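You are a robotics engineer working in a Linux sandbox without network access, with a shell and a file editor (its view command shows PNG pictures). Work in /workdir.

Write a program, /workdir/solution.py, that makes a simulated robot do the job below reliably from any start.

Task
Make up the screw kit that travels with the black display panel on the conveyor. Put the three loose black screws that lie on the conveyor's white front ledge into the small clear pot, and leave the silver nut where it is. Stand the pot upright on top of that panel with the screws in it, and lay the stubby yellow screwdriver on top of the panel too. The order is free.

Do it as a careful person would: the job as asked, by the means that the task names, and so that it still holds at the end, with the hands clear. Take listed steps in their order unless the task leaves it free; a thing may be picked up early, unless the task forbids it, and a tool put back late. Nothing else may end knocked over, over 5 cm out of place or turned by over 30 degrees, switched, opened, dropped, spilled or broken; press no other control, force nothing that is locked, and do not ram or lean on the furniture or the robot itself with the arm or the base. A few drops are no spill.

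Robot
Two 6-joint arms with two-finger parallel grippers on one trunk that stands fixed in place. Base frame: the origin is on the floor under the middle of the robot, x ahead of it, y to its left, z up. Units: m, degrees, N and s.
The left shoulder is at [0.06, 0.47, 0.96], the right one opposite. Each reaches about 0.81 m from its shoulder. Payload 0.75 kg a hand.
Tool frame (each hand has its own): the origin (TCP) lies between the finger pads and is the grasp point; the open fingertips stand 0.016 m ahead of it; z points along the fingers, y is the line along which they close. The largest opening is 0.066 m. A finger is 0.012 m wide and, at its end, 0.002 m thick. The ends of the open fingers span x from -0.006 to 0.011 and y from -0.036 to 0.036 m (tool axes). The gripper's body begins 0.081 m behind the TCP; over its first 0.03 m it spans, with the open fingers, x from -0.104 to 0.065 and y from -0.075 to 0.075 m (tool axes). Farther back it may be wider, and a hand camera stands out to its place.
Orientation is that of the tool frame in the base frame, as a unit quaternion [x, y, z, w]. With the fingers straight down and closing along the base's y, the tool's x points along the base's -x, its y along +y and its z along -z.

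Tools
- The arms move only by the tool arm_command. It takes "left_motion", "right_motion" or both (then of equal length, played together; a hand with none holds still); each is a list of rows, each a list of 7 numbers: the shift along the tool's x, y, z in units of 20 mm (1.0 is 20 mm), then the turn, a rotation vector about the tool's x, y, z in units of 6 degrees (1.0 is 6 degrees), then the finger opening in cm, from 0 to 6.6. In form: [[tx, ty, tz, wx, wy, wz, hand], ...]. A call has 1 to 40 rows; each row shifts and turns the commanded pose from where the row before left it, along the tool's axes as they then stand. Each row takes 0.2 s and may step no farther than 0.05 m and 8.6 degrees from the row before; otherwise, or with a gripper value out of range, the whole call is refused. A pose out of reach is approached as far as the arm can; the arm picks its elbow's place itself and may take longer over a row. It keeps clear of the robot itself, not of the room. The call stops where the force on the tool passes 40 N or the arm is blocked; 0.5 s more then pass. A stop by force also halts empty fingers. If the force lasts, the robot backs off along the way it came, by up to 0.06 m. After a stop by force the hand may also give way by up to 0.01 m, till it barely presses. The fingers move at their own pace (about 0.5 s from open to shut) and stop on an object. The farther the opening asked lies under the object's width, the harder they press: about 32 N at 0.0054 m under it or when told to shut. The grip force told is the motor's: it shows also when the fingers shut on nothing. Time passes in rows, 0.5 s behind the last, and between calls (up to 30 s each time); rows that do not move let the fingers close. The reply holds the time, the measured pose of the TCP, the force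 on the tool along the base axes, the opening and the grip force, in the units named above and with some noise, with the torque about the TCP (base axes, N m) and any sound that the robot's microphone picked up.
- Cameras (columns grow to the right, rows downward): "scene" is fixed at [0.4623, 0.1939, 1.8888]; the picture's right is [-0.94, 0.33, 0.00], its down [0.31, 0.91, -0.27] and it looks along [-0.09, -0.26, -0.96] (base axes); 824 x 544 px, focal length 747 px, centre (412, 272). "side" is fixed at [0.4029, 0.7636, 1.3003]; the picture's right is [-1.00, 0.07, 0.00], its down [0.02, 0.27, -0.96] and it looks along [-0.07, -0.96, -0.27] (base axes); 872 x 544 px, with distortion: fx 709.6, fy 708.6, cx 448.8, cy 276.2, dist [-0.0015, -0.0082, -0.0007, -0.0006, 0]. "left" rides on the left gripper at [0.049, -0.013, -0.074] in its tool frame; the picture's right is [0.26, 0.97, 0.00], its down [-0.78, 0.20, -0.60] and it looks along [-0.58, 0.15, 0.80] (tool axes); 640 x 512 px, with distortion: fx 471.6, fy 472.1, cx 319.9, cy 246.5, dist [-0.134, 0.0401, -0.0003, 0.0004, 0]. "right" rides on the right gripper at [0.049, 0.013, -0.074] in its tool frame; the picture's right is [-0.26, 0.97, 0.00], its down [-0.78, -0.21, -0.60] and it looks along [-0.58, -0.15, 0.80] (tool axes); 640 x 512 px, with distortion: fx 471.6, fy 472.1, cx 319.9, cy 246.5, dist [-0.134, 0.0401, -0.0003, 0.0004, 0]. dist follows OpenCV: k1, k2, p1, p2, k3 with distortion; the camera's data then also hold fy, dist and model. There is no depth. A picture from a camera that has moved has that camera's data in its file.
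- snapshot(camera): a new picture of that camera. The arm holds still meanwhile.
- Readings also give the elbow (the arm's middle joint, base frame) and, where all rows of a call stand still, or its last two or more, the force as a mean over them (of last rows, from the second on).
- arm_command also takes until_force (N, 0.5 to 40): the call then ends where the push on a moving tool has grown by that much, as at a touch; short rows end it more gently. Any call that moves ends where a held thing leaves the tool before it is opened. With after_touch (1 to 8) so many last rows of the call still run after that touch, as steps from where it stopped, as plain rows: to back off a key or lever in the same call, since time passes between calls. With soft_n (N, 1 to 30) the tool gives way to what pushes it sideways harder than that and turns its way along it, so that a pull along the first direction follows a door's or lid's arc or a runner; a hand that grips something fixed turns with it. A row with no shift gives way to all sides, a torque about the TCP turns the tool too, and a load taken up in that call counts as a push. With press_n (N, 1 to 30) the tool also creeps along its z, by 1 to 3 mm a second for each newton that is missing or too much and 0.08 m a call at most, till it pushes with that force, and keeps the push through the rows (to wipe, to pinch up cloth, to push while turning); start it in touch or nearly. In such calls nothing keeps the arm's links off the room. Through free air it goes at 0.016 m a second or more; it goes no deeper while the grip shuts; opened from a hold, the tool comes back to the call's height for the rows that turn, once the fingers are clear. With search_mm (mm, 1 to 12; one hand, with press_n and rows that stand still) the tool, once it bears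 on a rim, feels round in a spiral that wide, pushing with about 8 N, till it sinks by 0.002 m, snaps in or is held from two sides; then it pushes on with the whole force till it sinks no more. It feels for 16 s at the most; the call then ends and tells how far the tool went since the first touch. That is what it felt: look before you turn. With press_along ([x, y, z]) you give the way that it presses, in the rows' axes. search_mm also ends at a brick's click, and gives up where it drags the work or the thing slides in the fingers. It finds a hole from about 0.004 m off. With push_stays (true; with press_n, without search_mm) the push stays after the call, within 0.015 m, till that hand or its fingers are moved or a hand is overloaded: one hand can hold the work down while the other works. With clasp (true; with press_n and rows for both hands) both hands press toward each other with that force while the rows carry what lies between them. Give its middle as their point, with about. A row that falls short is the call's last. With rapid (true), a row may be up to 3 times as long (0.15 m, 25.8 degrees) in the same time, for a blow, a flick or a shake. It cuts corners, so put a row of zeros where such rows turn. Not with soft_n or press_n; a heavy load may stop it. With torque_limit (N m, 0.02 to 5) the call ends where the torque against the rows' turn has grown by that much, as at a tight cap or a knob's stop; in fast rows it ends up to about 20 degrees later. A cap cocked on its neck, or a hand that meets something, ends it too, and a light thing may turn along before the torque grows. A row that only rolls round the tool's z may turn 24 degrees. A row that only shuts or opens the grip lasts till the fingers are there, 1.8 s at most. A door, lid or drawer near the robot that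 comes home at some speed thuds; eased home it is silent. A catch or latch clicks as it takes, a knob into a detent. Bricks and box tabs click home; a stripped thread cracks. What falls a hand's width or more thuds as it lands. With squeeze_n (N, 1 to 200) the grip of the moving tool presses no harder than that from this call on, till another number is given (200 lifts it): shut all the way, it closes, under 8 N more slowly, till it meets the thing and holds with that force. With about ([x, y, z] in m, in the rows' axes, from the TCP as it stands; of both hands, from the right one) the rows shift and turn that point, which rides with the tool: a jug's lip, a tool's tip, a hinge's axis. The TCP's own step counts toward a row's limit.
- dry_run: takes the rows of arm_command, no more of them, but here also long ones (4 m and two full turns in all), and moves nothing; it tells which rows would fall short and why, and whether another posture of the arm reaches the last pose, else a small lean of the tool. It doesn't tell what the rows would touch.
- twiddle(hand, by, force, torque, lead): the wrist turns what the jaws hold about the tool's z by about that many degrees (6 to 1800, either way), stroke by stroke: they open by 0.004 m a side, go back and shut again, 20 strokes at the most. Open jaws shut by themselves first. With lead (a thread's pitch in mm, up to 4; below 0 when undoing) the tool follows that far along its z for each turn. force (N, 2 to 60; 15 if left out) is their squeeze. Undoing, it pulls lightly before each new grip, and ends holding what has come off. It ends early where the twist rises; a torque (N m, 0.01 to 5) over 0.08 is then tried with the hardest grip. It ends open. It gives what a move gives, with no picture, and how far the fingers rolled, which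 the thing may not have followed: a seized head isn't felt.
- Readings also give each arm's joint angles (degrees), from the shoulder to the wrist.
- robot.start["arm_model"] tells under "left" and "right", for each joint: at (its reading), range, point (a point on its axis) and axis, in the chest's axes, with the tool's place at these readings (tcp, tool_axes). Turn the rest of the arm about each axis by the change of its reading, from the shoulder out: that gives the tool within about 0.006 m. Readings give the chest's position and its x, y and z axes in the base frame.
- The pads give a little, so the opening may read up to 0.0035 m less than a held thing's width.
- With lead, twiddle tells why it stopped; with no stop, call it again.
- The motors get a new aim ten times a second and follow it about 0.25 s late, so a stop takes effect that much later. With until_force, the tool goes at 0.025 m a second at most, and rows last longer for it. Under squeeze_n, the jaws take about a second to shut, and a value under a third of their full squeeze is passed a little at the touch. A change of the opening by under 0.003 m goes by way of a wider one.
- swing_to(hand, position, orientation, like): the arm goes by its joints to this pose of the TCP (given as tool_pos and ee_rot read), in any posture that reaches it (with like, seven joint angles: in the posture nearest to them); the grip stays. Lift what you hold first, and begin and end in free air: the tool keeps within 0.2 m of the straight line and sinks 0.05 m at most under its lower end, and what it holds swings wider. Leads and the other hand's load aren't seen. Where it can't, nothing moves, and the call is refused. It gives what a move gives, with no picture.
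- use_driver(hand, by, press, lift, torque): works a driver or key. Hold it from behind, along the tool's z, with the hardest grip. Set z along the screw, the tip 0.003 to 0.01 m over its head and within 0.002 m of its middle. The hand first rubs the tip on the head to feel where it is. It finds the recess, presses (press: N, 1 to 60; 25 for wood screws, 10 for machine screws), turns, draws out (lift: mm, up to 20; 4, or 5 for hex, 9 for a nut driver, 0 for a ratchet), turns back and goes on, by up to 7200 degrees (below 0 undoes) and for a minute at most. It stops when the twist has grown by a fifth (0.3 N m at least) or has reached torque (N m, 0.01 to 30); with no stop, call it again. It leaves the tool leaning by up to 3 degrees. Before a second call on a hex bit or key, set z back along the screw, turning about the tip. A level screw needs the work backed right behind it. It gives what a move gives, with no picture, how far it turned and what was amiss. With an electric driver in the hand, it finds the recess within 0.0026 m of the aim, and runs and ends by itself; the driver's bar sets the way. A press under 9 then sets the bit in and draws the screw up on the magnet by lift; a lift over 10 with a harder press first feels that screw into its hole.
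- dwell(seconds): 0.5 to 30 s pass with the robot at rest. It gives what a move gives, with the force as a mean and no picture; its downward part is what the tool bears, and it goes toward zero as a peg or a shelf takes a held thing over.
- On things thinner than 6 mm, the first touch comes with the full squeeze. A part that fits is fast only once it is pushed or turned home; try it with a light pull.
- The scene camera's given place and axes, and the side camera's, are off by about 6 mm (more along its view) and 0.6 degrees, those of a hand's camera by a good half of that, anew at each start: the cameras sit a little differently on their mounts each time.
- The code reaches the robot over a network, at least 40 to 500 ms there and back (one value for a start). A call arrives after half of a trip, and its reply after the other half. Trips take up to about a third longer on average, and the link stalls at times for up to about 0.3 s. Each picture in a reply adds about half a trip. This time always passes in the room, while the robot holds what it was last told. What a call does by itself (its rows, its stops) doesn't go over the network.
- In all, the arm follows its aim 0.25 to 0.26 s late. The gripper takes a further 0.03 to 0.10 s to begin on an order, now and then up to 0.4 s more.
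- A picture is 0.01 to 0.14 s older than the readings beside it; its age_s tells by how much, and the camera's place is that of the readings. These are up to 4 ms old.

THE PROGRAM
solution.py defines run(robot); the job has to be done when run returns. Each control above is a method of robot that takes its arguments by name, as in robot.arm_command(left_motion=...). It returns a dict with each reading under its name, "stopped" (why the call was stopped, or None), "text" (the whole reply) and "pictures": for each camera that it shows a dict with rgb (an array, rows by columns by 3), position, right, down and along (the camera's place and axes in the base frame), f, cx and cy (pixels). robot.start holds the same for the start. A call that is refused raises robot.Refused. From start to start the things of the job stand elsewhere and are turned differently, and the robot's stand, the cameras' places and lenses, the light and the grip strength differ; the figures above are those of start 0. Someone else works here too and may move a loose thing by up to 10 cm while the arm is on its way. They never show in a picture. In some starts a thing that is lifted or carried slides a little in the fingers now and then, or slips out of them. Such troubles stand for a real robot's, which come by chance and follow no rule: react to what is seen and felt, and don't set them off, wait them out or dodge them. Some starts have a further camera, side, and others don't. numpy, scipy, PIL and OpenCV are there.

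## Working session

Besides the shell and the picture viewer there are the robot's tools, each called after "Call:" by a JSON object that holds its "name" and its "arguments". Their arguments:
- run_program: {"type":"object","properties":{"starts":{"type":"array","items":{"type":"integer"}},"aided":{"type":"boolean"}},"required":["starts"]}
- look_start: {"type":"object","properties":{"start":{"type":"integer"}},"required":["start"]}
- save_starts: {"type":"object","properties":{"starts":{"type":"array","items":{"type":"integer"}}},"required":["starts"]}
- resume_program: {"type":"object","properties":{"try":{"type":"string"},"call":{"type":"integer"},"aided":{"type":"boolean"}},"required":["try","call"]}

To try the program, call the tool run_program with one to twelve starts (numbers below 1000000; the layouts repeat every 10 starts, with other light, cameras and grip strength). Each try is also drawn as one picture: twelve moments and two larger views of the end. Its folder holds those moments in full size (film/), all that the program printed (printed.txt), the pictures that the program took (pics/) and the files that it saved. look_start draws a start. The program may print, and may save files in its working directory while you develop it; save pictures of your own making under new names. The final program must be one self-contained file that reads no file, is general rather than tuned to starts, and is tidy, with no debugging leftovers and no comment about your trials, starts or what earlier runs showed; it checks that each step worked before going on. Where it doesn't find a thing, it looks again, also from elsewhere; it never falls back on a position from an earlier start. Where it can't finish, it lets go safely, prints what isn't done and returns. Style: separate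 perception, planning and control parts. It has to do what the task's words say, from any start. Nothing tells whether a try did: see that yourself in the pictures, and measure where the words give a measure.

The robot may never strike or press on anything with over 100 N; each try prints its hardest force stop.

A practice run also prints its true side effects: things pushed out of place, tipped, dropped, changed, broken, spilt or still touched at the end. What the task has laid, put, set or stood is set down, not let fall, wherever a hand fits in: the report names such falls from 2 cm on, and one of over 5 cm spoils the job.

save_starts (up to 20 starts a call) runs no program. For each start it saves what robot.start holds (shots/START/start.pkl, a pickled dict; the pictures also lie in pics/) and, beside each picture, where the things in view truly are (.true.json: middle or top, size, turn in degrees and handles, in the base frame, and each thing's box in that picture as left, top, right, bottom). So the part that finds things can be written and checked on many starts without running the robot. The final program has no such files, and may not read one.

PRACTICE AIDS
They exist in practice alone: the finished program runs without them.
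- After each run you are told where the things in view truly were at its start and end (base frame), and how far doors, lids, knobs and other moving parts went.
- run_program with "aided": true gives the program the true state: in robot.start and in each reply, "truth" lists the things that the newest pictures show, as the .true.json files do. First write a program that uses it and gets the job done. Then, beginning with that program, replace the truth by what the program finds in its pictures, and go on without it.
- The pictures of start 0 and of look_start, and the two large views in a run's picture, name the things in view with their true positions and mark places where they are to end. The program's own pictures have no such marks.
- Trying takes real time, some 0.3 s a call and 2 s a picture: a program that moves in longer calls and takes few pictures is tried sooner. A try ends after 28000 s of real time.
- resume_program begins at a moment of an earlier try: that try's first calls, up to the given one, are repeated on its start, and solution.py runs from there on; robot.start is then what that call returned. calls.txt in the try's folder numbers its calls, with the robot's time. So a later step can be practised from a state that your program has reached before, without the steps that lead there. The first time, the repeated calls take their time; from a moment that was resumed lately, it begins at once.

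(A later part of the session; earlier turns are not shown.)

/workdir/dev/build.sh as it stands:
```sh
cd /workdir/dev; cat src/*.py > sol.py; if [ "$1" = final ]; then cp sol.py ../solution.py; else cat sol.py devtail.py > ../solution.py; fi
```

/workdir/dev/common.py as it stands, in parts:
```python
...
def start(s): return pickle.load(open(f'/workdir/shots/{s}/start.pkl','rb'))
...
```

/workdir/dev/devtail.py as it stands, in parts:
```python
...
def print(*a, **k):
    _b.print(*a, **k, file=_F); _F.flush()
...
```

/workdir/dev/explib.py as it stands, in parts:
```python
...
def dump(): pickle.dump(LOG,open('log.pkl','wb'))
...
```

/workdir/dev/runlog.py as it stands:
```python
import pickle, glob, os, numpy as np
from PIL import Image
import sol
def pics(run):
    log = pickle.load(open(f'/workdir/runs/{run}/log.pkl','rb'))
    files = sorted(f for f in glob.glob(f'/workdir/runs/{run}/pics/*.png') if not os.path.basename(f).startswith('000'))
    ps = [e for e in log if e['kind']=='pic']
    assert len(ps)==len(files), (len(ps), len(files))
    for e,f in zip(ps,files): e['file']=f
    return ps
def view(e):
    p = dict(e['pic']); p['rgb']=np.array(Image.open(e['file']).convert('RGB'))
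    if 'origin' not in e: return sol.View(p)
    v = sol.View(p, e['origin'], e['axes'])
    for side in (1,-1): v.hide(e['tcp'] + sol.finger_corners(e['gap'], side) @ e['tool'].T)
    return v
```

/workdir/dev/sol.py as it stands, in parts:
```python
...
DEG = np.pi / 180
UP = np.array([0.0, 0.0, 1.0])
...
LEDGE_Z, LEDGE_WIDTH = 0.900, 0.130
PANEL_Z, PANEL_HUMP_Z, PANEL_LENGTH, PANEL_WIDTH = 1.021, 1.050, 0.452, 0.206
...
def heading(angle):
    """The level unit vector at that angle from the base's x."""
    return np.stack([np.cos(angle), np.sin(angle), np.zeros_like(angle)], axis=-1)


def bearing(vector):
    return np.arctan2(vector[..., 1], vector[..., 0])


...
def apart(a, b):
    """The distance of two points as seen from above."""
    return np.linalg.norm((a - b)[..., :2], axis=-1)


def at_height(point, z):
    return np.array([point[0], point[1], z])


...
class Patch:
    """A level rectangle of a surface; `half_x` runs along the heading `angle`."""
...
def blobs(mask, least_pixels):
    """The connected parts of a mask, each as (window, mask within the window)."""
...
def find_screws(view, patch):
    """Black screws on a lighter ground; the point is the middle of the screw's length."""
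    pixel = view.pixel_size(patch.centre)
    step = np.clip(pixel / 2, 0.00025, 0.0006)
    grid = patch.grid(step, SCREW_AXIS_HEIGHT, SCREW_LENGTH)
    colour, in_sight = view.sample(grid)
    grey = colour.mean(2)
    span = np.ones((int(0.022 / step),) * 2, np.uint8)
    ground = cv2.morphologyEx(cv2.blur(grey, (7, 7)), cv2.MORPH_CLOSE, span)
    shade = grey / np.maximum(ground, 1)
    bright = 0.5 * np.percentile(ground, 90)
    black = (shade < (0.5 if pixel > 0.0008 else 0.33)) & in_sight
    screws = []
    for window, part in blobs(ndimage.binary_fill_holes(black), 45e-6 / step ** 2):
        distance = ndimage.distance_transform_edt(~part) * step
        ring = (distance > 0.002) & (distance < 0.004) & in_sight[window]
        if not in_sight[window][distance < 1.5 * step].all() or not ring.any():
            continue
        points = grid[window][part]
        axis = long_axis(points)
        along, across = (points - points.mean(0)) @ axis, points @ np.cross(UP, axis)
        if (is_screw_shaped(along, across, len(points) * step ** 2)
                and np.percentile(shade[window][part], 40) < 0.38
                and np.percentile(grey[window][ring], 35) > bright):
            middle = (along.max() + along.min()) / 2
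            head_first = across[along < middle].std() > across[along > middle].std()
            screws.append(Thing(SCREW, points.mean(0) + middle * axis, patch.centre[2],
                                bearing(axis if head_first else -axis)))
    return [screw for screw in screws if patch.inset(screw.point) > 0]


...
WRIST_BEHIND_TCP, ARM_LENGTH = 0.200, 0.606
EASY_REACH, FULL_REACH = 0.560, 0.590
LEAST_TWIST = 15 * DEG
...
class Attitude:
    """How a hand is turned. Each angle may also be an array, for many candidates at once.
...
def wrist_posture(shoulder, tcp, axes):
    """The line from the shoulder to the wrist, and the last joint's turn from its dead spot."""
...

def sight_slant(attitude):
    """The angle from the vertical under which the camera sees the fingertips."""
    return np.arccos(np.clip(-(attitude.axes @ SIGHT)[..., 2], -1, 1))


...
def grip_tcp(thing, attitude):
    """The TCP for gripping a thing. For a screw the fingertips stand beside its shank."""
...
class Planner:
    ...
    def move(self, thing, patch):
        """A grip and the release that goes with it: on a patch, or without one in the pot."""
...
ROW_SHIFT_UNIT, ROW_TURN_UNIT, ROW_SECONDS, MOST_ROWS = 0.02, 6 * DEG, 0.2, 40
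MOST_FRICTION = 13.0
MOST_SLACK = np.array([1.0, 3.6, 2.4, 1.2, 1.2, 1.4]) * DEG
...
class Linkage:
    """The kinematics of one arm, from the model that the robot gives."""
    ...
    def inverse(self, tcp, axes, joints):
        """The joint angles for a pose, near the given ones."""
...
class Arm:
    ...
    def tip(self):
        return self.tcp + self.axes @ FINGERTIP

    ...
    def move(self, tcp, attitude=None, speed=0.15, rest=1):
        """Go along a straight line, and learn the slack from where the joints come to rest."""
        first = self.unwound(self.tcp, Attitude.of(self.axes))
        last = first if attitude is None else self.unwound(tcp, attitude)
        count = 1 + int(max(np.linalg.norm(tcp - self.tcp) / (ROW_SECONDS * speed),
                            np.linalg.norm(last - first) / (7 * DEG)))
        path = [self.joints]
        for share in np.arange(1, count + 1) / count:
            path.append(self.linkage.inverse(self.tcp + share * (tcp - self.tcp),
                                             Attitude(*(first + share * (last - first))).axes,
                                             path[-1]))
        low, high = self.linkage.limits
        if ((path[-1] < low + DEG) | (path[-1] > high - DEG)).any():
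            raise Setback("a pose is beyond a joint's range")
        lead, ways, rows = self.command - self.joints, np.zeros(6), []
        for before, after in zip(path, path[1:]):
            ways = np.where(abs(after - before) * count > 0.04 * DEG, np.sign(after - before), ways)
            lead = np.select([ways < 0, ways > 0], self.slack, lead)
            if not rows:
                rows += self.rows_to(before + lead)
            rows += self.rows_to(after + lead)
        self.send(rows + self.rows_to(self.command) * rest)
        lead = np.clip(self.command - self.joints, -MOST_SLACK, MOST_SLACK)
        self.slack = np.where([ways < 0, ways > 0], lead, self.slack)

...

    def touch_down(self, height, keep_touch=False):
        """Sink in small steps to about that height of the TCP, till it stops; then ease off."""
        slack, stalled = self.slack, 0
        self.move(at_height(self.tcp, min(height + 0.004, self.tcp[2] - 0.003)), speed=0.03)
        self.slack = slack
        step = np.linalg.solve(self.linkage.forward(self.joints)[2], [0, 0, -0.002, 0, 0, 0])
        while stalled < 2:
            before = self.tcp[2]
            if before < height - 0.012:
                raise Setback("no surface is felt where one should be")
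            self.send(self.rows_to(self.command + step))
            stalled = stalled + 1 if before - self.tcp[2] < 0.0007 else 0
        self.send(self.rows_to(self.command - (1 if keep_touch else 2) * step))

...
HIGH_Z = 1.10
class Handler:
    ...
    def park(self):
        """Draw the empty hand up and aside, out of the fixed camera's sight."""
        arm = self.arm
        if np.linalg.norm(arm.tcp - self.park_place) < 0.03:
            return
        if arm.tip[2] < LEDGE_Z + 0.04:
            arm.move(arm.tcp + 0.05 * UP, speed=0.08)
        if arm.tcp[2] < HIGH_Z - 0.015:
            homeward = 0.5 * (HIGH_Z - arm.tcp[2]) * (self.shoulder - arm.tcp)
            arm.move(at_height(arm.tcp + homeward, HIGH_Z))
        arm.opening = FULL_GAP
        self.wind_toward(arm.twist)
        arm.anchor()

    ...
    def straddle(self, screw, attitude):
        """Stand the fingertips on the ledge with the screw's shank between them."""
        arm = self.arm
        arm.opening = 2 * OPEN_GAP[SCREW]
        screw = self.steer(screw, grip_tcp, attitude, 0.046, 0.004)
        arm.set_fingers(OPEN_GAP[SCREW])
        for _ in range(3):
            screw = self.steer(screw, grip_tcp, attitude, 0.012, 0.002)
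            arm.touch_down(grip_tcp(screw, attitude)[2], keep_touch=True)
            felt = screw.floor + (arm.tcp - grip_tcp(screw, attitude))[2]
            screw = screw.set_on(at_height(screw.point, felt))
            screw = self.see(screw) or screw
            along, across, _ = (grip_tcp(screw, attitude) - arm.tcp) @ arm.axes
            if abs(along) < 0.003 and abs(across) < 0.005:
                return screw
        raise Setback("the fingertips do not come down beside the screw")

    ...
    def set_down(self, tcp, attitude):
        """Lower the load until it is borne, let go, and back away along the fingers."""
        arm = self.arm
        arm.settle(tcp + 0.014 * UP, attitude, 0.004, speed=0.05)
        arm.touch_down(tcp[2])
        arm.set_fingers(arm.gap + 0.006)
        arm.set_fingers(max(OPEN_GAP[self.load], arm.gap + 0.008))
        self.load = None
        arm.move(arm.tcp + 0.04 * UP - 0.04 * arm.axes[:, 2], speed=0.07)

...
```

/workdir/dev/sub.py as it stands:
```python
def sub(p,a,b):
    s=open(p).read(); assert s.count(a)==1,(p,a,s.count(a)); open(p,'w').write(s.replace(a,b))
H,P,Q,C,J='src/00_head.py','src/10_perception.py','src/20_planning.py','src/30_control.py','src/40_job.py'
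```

View /workdir/pics/t.png

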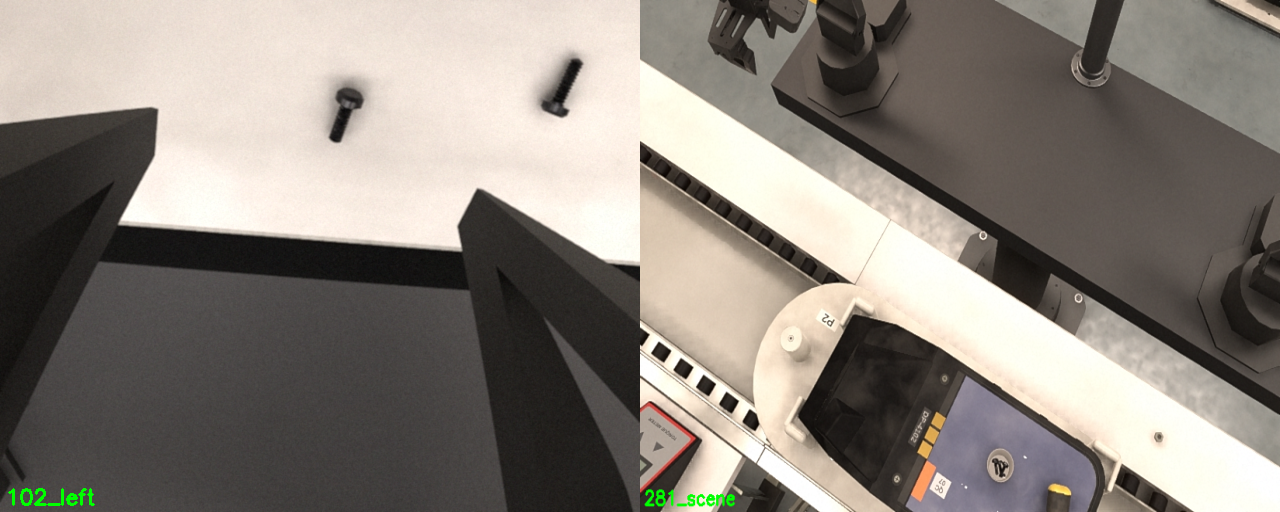

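```bash
cd /workdir/dev; cat > f4.py <<'E'
import glob,sys,pickle
from runlog import *
from sol import *
rec=[]
_is=sol.is_screw_shaped
def spy(a,c,area):
    fr=sys._getframe(1).f_locals
    p=fr['points'].mean(0)
    rec.append((cur,*p[:2],np.ptp(a)*1e3,np.ptp(c)*1e3,area/np.ptp(a)/np.ptp(c),a.std()/c.std(),np.percentile(fr['shade'][fr['window']][fr['part']],40),np.percentile(fr['grey'][fr['window']][fr['ring']],35)/fr['bright'],_is(a,c,area)))
    return _is(a,c,area)
sol.is_screw_shaped=spy
for r in sorted(glob.glob('../runs/02[02]*')):
    r=r.split('/')[-1]; s=int(r.split('start')[1])%10
    x=0.365 if s in (0,5,6) else 0.315
    for k,e in enumerate(pics(r)):
        if 'origin' not in e or e['gap']<0.015 or abs(e['tcp'][1])>0.42: continue
        cur=f'{r}:{k}'
        find_screws(view(e),Patch(np.array([x,e['tcp'][1],0.9]),0.04,0.1))
pickle.dump(rec,open('f4.pkl','wb'))
A=np.array([r[1:] for r in rec],float); ok=A[:,-1]>0
np.set_printoptions(precision=2,suppress=True,linewidth=150)
print(ok.sum(),np.percentile(A[ok][:,2:8],[0,1,5,50,95,99,100],axis=0))
bad=[r for r in rec if not r[-1]]
print(len(bad))
for r in bad[:60]: print(r[0],np.array(r[1:-1]))
E
python3 f4.py
```

```text
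454 [[16.05  5.15  0.29  2.11  0.09  0.18]
 [16.54  5.27  0.42  2.29  0.1   0.36]
 [17.62  6.08  0.46  2.64  0.11  0.45]
 [19.61  8.98  0.53  3.26  0.14  1.53]
 [21.18 10.48  0.64  3.91  0.24  1.76]
 [23.54 12.22  0.68  4.32  0.28  1.89]
 [25.56 13.89  0.7   5.73  0.29  1.97]]
293
020_start126:4 [ 0.33  0.14 14.77  5.5   0.92  2.63  0.18  1.39]
020_start126:4 [ 0.36  0.1  14.5   7.27  0.55  2.15  0.26  0.46]
020_start126:4 [ 0.4   0.1  14.05  6.75  0.58  2.15  0.24  0.56]
020_start126:5 [ 0.33  0.14 14.37  5.58  0.9   2.47  0.21  1.34]
020_start126:5 [ 0.38  0.08 15.13  7.52  0.6   2.17  0.26  0.53]
020_start126:5 [ 0.38  0.11 15.18  5.12  0.64  3.33  0.28  0.4 ]
020_start126:5 [ 0.4   0.1  15.1   8.    0.65  1.81  0.2   0.53]
020_start126:6 [ 0.42  0.25 23.39  2.72  0.71  8.15  0.26  0.99]
020_start126:29 [ 0.37 -0.11 22.16 16.92  0.47  1.43  0.1   1.46]
020_start126:31 [ 0.37 -0.11 22.37 17.8   0.51  1.37  0.1   1.4 ]
020_start126:37 [ 0.37 -0.11 24.61 16.95  0.68  1.69  0.1   1.24]
020_start126:39 [ 0.31 -0.1  72.52  1.82  0.6  45.1   0.27  1.62]
020_start126:39 [ 0.37 -0.09 23.09 15.79  0.72  1.61  0.1   1.39]
020_start126:40 [ 0.38 -0.09 23.59 16.87  0.68  1.66  0.1   1.3 ]
020_start126:41 [ 0.38 -0.09 23.45 17.08  0.67  1.67  0.1   1.3 ]
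020_start130:4 [ 0.32  0.16 15.29  5.5   0.92  2.69  0.18  1.49]
020_start130:4 [ 0.38  0.22 14.54  4.99  0.65  2.95  0.26  0.63]
020_start130:5 [ 0.32  0.16 14.6   5.53  0.72  2.91  0.19  1.67]
020_start130:5 [ 0.36  0.2  14.34  5.88  0.56  2.38  0.29  0.46]
020_start130:5 [ 0.38  0.21 14.18  7.6   0.64  1.86  0.24  0.52]
020_start130:5 [ 0.39  0.19 11.07  8.69  0.53  1.19  0.28  0.57]
020_start130:6 [ 0.32  0.16 14.59  5.66  0.71  2.84  0.19  1.6 ]
020_start130:6 [ 0.38  0.21 14.99  7.61  0.61  2.    0.24  0.54]
020_start130:6 [ 0.39  0.19 13.83  8.38  0.57  1.4   0.26  0.54]
020_start130:30 [  0.42  -0.24 103.62   2.35   0.62  57.61   0.1    1.19]
020_start130:36 [ 0.35 -0.09 24.5  20.92  0.43  1.11  0.17  1.43]
020_start130:38 [  0.31  -0.06 103.98   5.32   0.55  24.13   0.25   1.58]
020_start130:38 [ 0.36 -0.07 23.24 19.55  0.45  1.24  0.16  1.41]
020_start130:39 [ 0.31 -0.04 53.31  8.58  0.49  6.35  0.29  0.77]
020_start130:39 [ 0.36 -0.07 23.53 19.84  0.45  1.16  0.13  1.38]
020_start130:40 [ 0.31 -0.04 22.01  7.76  0.74  2.33  0.28  0.63]
020_start130:40 [ 0.36 -0.07 23.3  19.74  0.46  1.15  0.14  1.39]
020_start131:3 [ 0.34  0.11 16.64  6.57  0.89  2.47  0.23  1.53]
020_start131:28 [ 0.31 -0.05 21.9  19.76  0.37  1.16  0.16  1.47]
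020_start131:30 [ 0.31 -0.06 23.36 20.35  0.47  1.27  0.17  1.31]
020_start131:31 [ 0.31 -0.06 24.4  19.31  0.51  1.43  0.16  1.35]
020_start131:32 [ 0.31 -0.06 25.28 15.58  0.58  2.    0.13  1.46]
020_start131:33 [ 0.31 -0.06 25.81 14.21  0.53  2.32  0.11  1.47]
020_start131:36 [ 0.31 -0.05 24.5  22.99  0.41  1.24  0.17  1.45]
020_start131:38 [ 0.31 -0.05 24.7  23.35  0.41  1.27  0.17  1.45]
020_start131:39 [ 0.32 -0.04 25.32 23.66  0.44  1.18  0.16  1.46]
020_start132:3 [ 0.33  0.29 13.05  8.16  0.59  1.5   0.27  0.51]
020_start132:4 [ 0.27  0.24 12.49  5.51  0.72  2.32  0.21  1.55]
020_start132:4 [ 0.32  0.25 18.51  3.38  0.73  5.68  0.25  0.4 ]
020_start132:4 [ 0.33  0.29 16.06  8.41  0.57  1.98  0.26  0.54]
020_start132:4 [ 0.34  0.26 11.82 11.09  0.54  1.15  0.25  0.48]
020_start132:5 [ 0.27  0.24 12.72  5.59  0.67  2.45  0.21  1.56]
020_start132:5 [ 0.32  0.25 19.    3.38  0.73  5.73  0.24  0.39]
020_start132:5 [ 0.33  0.29 16.31  8.34  0.58  2.05  0.25  0.51]
020_start132:5 [ 0.34  0.26 13.62  9.89  0.56  1.22  0.25  0.55]
020_start132:6 [ 0.36  0.11 11.36  9.43  0.74  1.18  0.31  0.38]
020_start132:30 [ 0.34 -0.03 19.43 16.75  0.44  1.48  0.17  1.43]
020_start132:30 [  0.37  -0.09 161.28   3.76   0.55  48.84   0.06   0.88]
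020_start132:32 [ 0.33 -0.03 14.46  9.26  0.54  2.1   0.14  1.09]
020_start132:32 [ 0.34 -0.04 13.26  9.26  0.54  1.4   0.14  1.01]
020_start132:33 [ 0.32 -0.03 14.32  7.75  0.56  2.18  0.15  1.09]
020_start132:33 [ 0.34 -0.04  9.57  7.68  0.65  1.06  0.12  1.04]
020_start132:41 [  0.37  -0.34 135.72  11.25   0.58  12.42   0.15   0.55]
020_start132:41 [ 0.37 -0.5  17.5   3.52  0.81  5.67  0.18  0.26]
020_start132:41 [ 0.37 -0.45 18.97  3.26  0.84  6.76  0.2   0.17]
```

```bash
cd /workdir/dev; python3 - <<'E'
import pickle,numpy as np
np.set_printoptions(precision=2,suppress=True,linewidth=150)
rec=pickle.load(open('f4.pkl','rb'))
for r in rec:
    if not r[-1] and 11<r[3]<26 and 6.5<r[4]<14 and r[8]>1.15 and r[6]>1.5: print(r[0],np.array(r[1:-1]))
print([ (r[0],np.array(r[1:])) for r in rec if r[0]=='022_start138:18'])
A=np.array([r[1:] for r in rec if r[-1] and r[8]>1],float); print(len(A)); print(np.percentile(A[:,2:8],[0,1,5,50,95,99,100],axis=0))
E
```

```text
020_start131:3 [ 0.34  0.11 16.64  6.57  0.89  2.47  0.23  1.53]
022_start139:11 [ 0.33 -0.06 20.05  7.07  0.72  3.34  0.13  1.84]
022_start139:34 [ 0.3  -0.11 15.04  7.58  0.54  2.31  0.17  1.3 ]
022_start141:28 [ 0.32 -0.06 21.1  11.78  0.6   2.02  0.18  1.42]
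022_start141:29 [ 0.32 -0.06 19.81 12.01  0.61  1.71  0.16  1.47]
022_start144:39 [ 0.33 -0.03 19.36 13.45  0.52  1.77  0.15  1.32]
022_start145:39 [ 0.36  0.01 13.07  8.82  0.58  1.7   0.14  1.2 ]
[('022_start138:18', array([ 0.29,  0.13, 13.75,  4.23,  0.92,  3.28,  0.12,  1.46,  0.  ])), ('022_start138:18', array([ 0.31,  0.05, 19.92, 10.41,  0.51,  3.07,  0.13,  1.68,  1.  ]))]
417
[[17.29  5.2   0.35  2.11  0.09  1.01]
 [17.62  6.55  0.42  2.28  0.1   1.05]
 [17.91  7.08  0.46  2.74  0.11  1.17]
 [19.71  9.01  0.52  3.27  0.14  1.55]
 [21.27 10.52  0.62  3.91  0.16  1.77]
 [23.97 12.13  0.68  4.28  0.18  1.9 ]
 [25.56 13.89  0.7   4.56  0.21  1.97]]
```

```bash
cd /workdir/dev; python3 - <<'E'
from sub import *
sub(P,'''    """Black screws on a lighter ground; the point is the middle of the screw's length."""
''','''    """Black screws on a lighter ground; the point is the middle of the screw's length.

    From close by a second, lighter shade is tried as well, since a head may gleam.
    """
''')
sub(P,'''    black = (shade < (0.5 if pixel > 0.0008 else 0.33)) & in_sight
    screws = []
    for window, part in blobs(ndimage.binary_fill_holes(black), 45e-6 / step ** 2):
''','''    blacks = [ndimage.binary_fill_holes((shade < limit) & in_sight)
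              for limit in ([0.5] if pixel > 0.0008 else [0.33, 0.45])]
    screws = []
    for window, part in (blob for black in blacks for blob in blobs(black, 45e-6 / step ** 2)):
''')
sub(P,'''                and np.percentile(grey[window][ring], 35) > bright):''','''                and np.percentile(grey[window][ring], 35) > bright
                and all(apart(points.mean(0), screw.point) > 0.007 for screw in screws)):''')
sub(Q,'''def sight_slant(attitude):''','''def within_reach(shoulder, tcp, axes):
    """The TCP, drawn level toward the shoulder as far as the arm's length demands."""
    arm = wrist_posture(shoulder, tcp, axes)[0]
    excess = np.hypot(*arm[:2]) - np.sqrt(UTMOST_REACH ** 2 - arm[2] ** 2)
    return tcp - max(excess, 0) * heading(bearing(arm))


def sight_slant(attitude):''')
sub(Q,"EASY_REACH, FULL_REACH = 0.560, 0.590","EASY_REACH, FULL_REACH, UTMOST_REACH = 0.560, 0.590, 0.595")
sub(C,'''            path.append(self.linkage.inverse(self.tcp + share * (tcp - self.tcp),
                                             Attitude(*(first + share * (last - first))).axes,
                                             path[-1]))
''','''            axes = Attitude(*(first + share * (last - first))).axes
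            point = within_reach(self.linkage.shoulder, self.tcp + share * (tcp - self.tcp), axes)
            path.append(self.linkage.inverse(point, axes, path[-1]))
''')
sub(C,'''    def touch_down(self, height, keep_touch=False):
        """Sink in small steps to about that height of the TCP, till it stops; then ease off."""
        slack, stalled = self.slack, 0
        self.move(at_height(self.tcp, min(height + 0.004, self.tcp[2] - 0.003)), speed=0.03)''','''    def touch_down(self, tcp, keep_touch=False):
        """Sink in small steps to about that TCP, till the hand is borne; then ease off."""
        slack, stalled = self.slack, 0
        self.move(at_height(tcp, min(tcp[2] + 0.004, self.tcp[2] - 0.003)), speed=0.03)''')
sub(C,'''        while stalled < 2:
            before = self.tcp[2]
            if before < height - 0.012:''','''        while stalled < (2 if self.force[2] > USUAL_FRICTION else 4):
            before = self.tcp[2]
            if before < tcp[2] - 0.012:''')
sub(C,"(1 if keep_touch else 2) * step","(stalled - keep_touch) * step")
sub(C,"MOST_FRICTION = 13.0","USUAL_FRICTION, MOST_FRICTION = 8.0, 13.0")
sub(J,"arm.touch_down(grip_tcp(screw, attitude)[2], keep_touch=True)","arm.touch_down(grip_tcp(screw, attitude), keep_touch=True)")
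sub(J,"arm.touch_down(tcp[2])","arm.touch_down(at_height(arm.tcp, tcp[2]))")
sub(J,'''        if arm.tip[2] < LEDGE_Z + 0.04:
            arm.move(arm.tcp + 0.05 * UP, speed=0.08)
        if arm.tcp[2] < HIGH_Z - 0.015:
            homeward = 0.5 *''','''        height = arm.tip[2] - (PANEL_Z if arm.tip[2] > PANEL_Z - 0.01 else LEDGE_Z)
        if height < 0.04:
            arm.move(arm.tcp + (0.055 - height) * UP, speed=0.08)
        if arm.tcp[2] < HIGH_Z - 0.015:
            homeward = 0.7 *''')
E
sh build.sh; awk 'length>100' src/*.py; cat devtail.py; cat common.py | head -30; python3 - <<'E'
import pickle,numpy as np
from sol import *
s=pickle.load(open('/workdir/shots/0/start.pkl','rb'))
print((Linkage(s,'left').limits/DEG).round())
E
```

```text
# ---- development log
import pickle as _pickle, sys as _sys, builtins as _b
np.set_printoptions(precision=4, suppress=True, linewidth=200)
_run = run
_LOG = []
_F = open('trace.txt', 'w')
def print(*a, **k):
    _b.print(*a, **k, file=_F); _F.flush()
class _Spy:
    def __init__(s, r): s._r = r; s.start = r.start; s.Refused = r.Refused; s.n = 0
    def __getattr__(s, name):
        f = getattr(s._r, name)
        def g(**k):
            r = f(**k)
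            if name == 'snapshot':
                print(f'#  pic {s.n} {k["camera"]}'); s.n += 1
                _LOG.append(dict(kind='pic', cam=k['camera'], pic={a: b for a, b in r['pictures'][k['camera']].items() if a != 'rgb'}, truth=r.get('truth')))
            else:
                _LOG.append(dict(kind=name, args=k, reply={a: b for a, b in r.items() if a != 'pictures'}))
                extra = [l for l in r['text'].split('\n') if not l.startswith(('left', 'right', 'chest', 'time_s'))]
                if extra: print('#  TEXT', r['time_s'], extra)
            return r
        return g
_look = Arm.look
def _l(s):
    v = _look(s); _LOG[-1].update(origin=v.origin, axes=v.axes, tcp=s.tcp, tool=s.axes, gap=s.gap); return v
Arm.look = _l
_move = Arm.move
def _m(s, tcp, attitude=None, *a, **k):
    p = s.tcp
    _move(s, tcp, attitude, *a, **k)
    print(f'~  {s.side[0]} t={_LOG[-1]["reply"]["time_s"]} to {tcp} by {((tcp-p)*1e3).round(1)} err {((s.tcp-tcp)*1e3).round(1)} F {s.force} gap {s.gap}')
Arm.move = _m
_send = Arm.send
def _s(s, rows, **k):
    _send(s, rows, **k)
    if _sys._getframe(1).f_code.co_name != 'move': print(f'~    {_sys._getframe(1).f_code.co_name} tcp {s.tcp} F {s.force} gap {s.gap}')
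Arm.send = _s
def _fmt(x):
    if isinstance(x, Thing): return f'{x.kind}{x.point}@{x.angle/DEG:.0f}/f{x.floor:.4f}'
    if isinstance(x, Attitude): return f'att{(x.angles/DEG).round()}'
    if isinstance(x, Choice): return f'[{x.cost:.2f} {_fmt(x.attitude)} {x.tcp}]'
    if isinstance(x, Handler): return x.arm.side
    if isinstance(x, Job): return f'job n={x.screws_in_pot} A={x.black_in_pot*1e6:.0f}'
    if isinstance(x, Patch): return f'patch{x.centre}'
    if isinstance(x, (list, tuple)): return '(' + ', '.join(map(_fmt, x)) + ')'
    if callable(x) or isinstance(x, (View, Layout, Planner)): return '.'
    return f'{x:.4f}' if isinstance(x, float) else str(x)
def _trace(c, name):
    f = getattr(c, name)
    def g(*a, **k):
        r = f(*a, **k)
        print('>', name, _fmt(a[:1]) if name in ('see', 'count_screws') else _fmt(a[1:]), '->', _fmt(r), _fmt(a[0].layout.things) if name in ('map_scene', 'look_closer') else '')
        return r
    setattr(c, name, g)
for _n in ('see', 'grip'): _trace(Handler, _n)
for _n in ('choose_hand', 'map_scene', 'look_closer', 'count_screws', 'take'): _trace(Job, _n)
def run(robot):
    try: _run(_Spy(robot))
    finally:
        _pickle.dump(_LOG, open('log.pkl', 'wb'))
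        for l in open('trace.txt'):
            if l.startswith(('SETBACK', 'Setback', 'Not done', 'Done')): _b.print(l.rstrip()[:200])
import pickle,json,numpy as np,cv2
from scipy.spatial.transform import Rotation as Rot
from scipy.optimize import least_squares
np.set_printoptions(precision=4,suppress=True,linewidth=160)
def K(p): return np.array([[p['f'],0,p['cx']],[0,p.get('fy',p['f']),p['cy']],[0,0,1.]])
def D(p): return np.array(p.get('dist',np.zeros(5)),float)
def Rc(p):
    R=np.array([p['right'],p['down'],p['along']],float).T
    u,_,v=np.linalg.svd(R); return u@v
def proj(p,X,R=None,t=None):
    R=Rc(p) if R is None else R; t=np.array(p['position']) if t is None else t
    Xc=(np.atleast_2d(X)-t)@R
    return cv2.projectPoints(Xc,np.zeros(3),np.zeros(3),K(p),D(p))[0][:,0]
def start(s): return pickle.load(open(f'/workdir/shots/{s}/start.pkl','rb'))
def truth(s,c): return json.load(open(f'/workdir/shots/{s}/pics/000_{c}.true.json'))['things']
[[-175. -104.    2. -175. -105. -175.]
 [ 175.   70.  178.  175.  126.  175.]]
```

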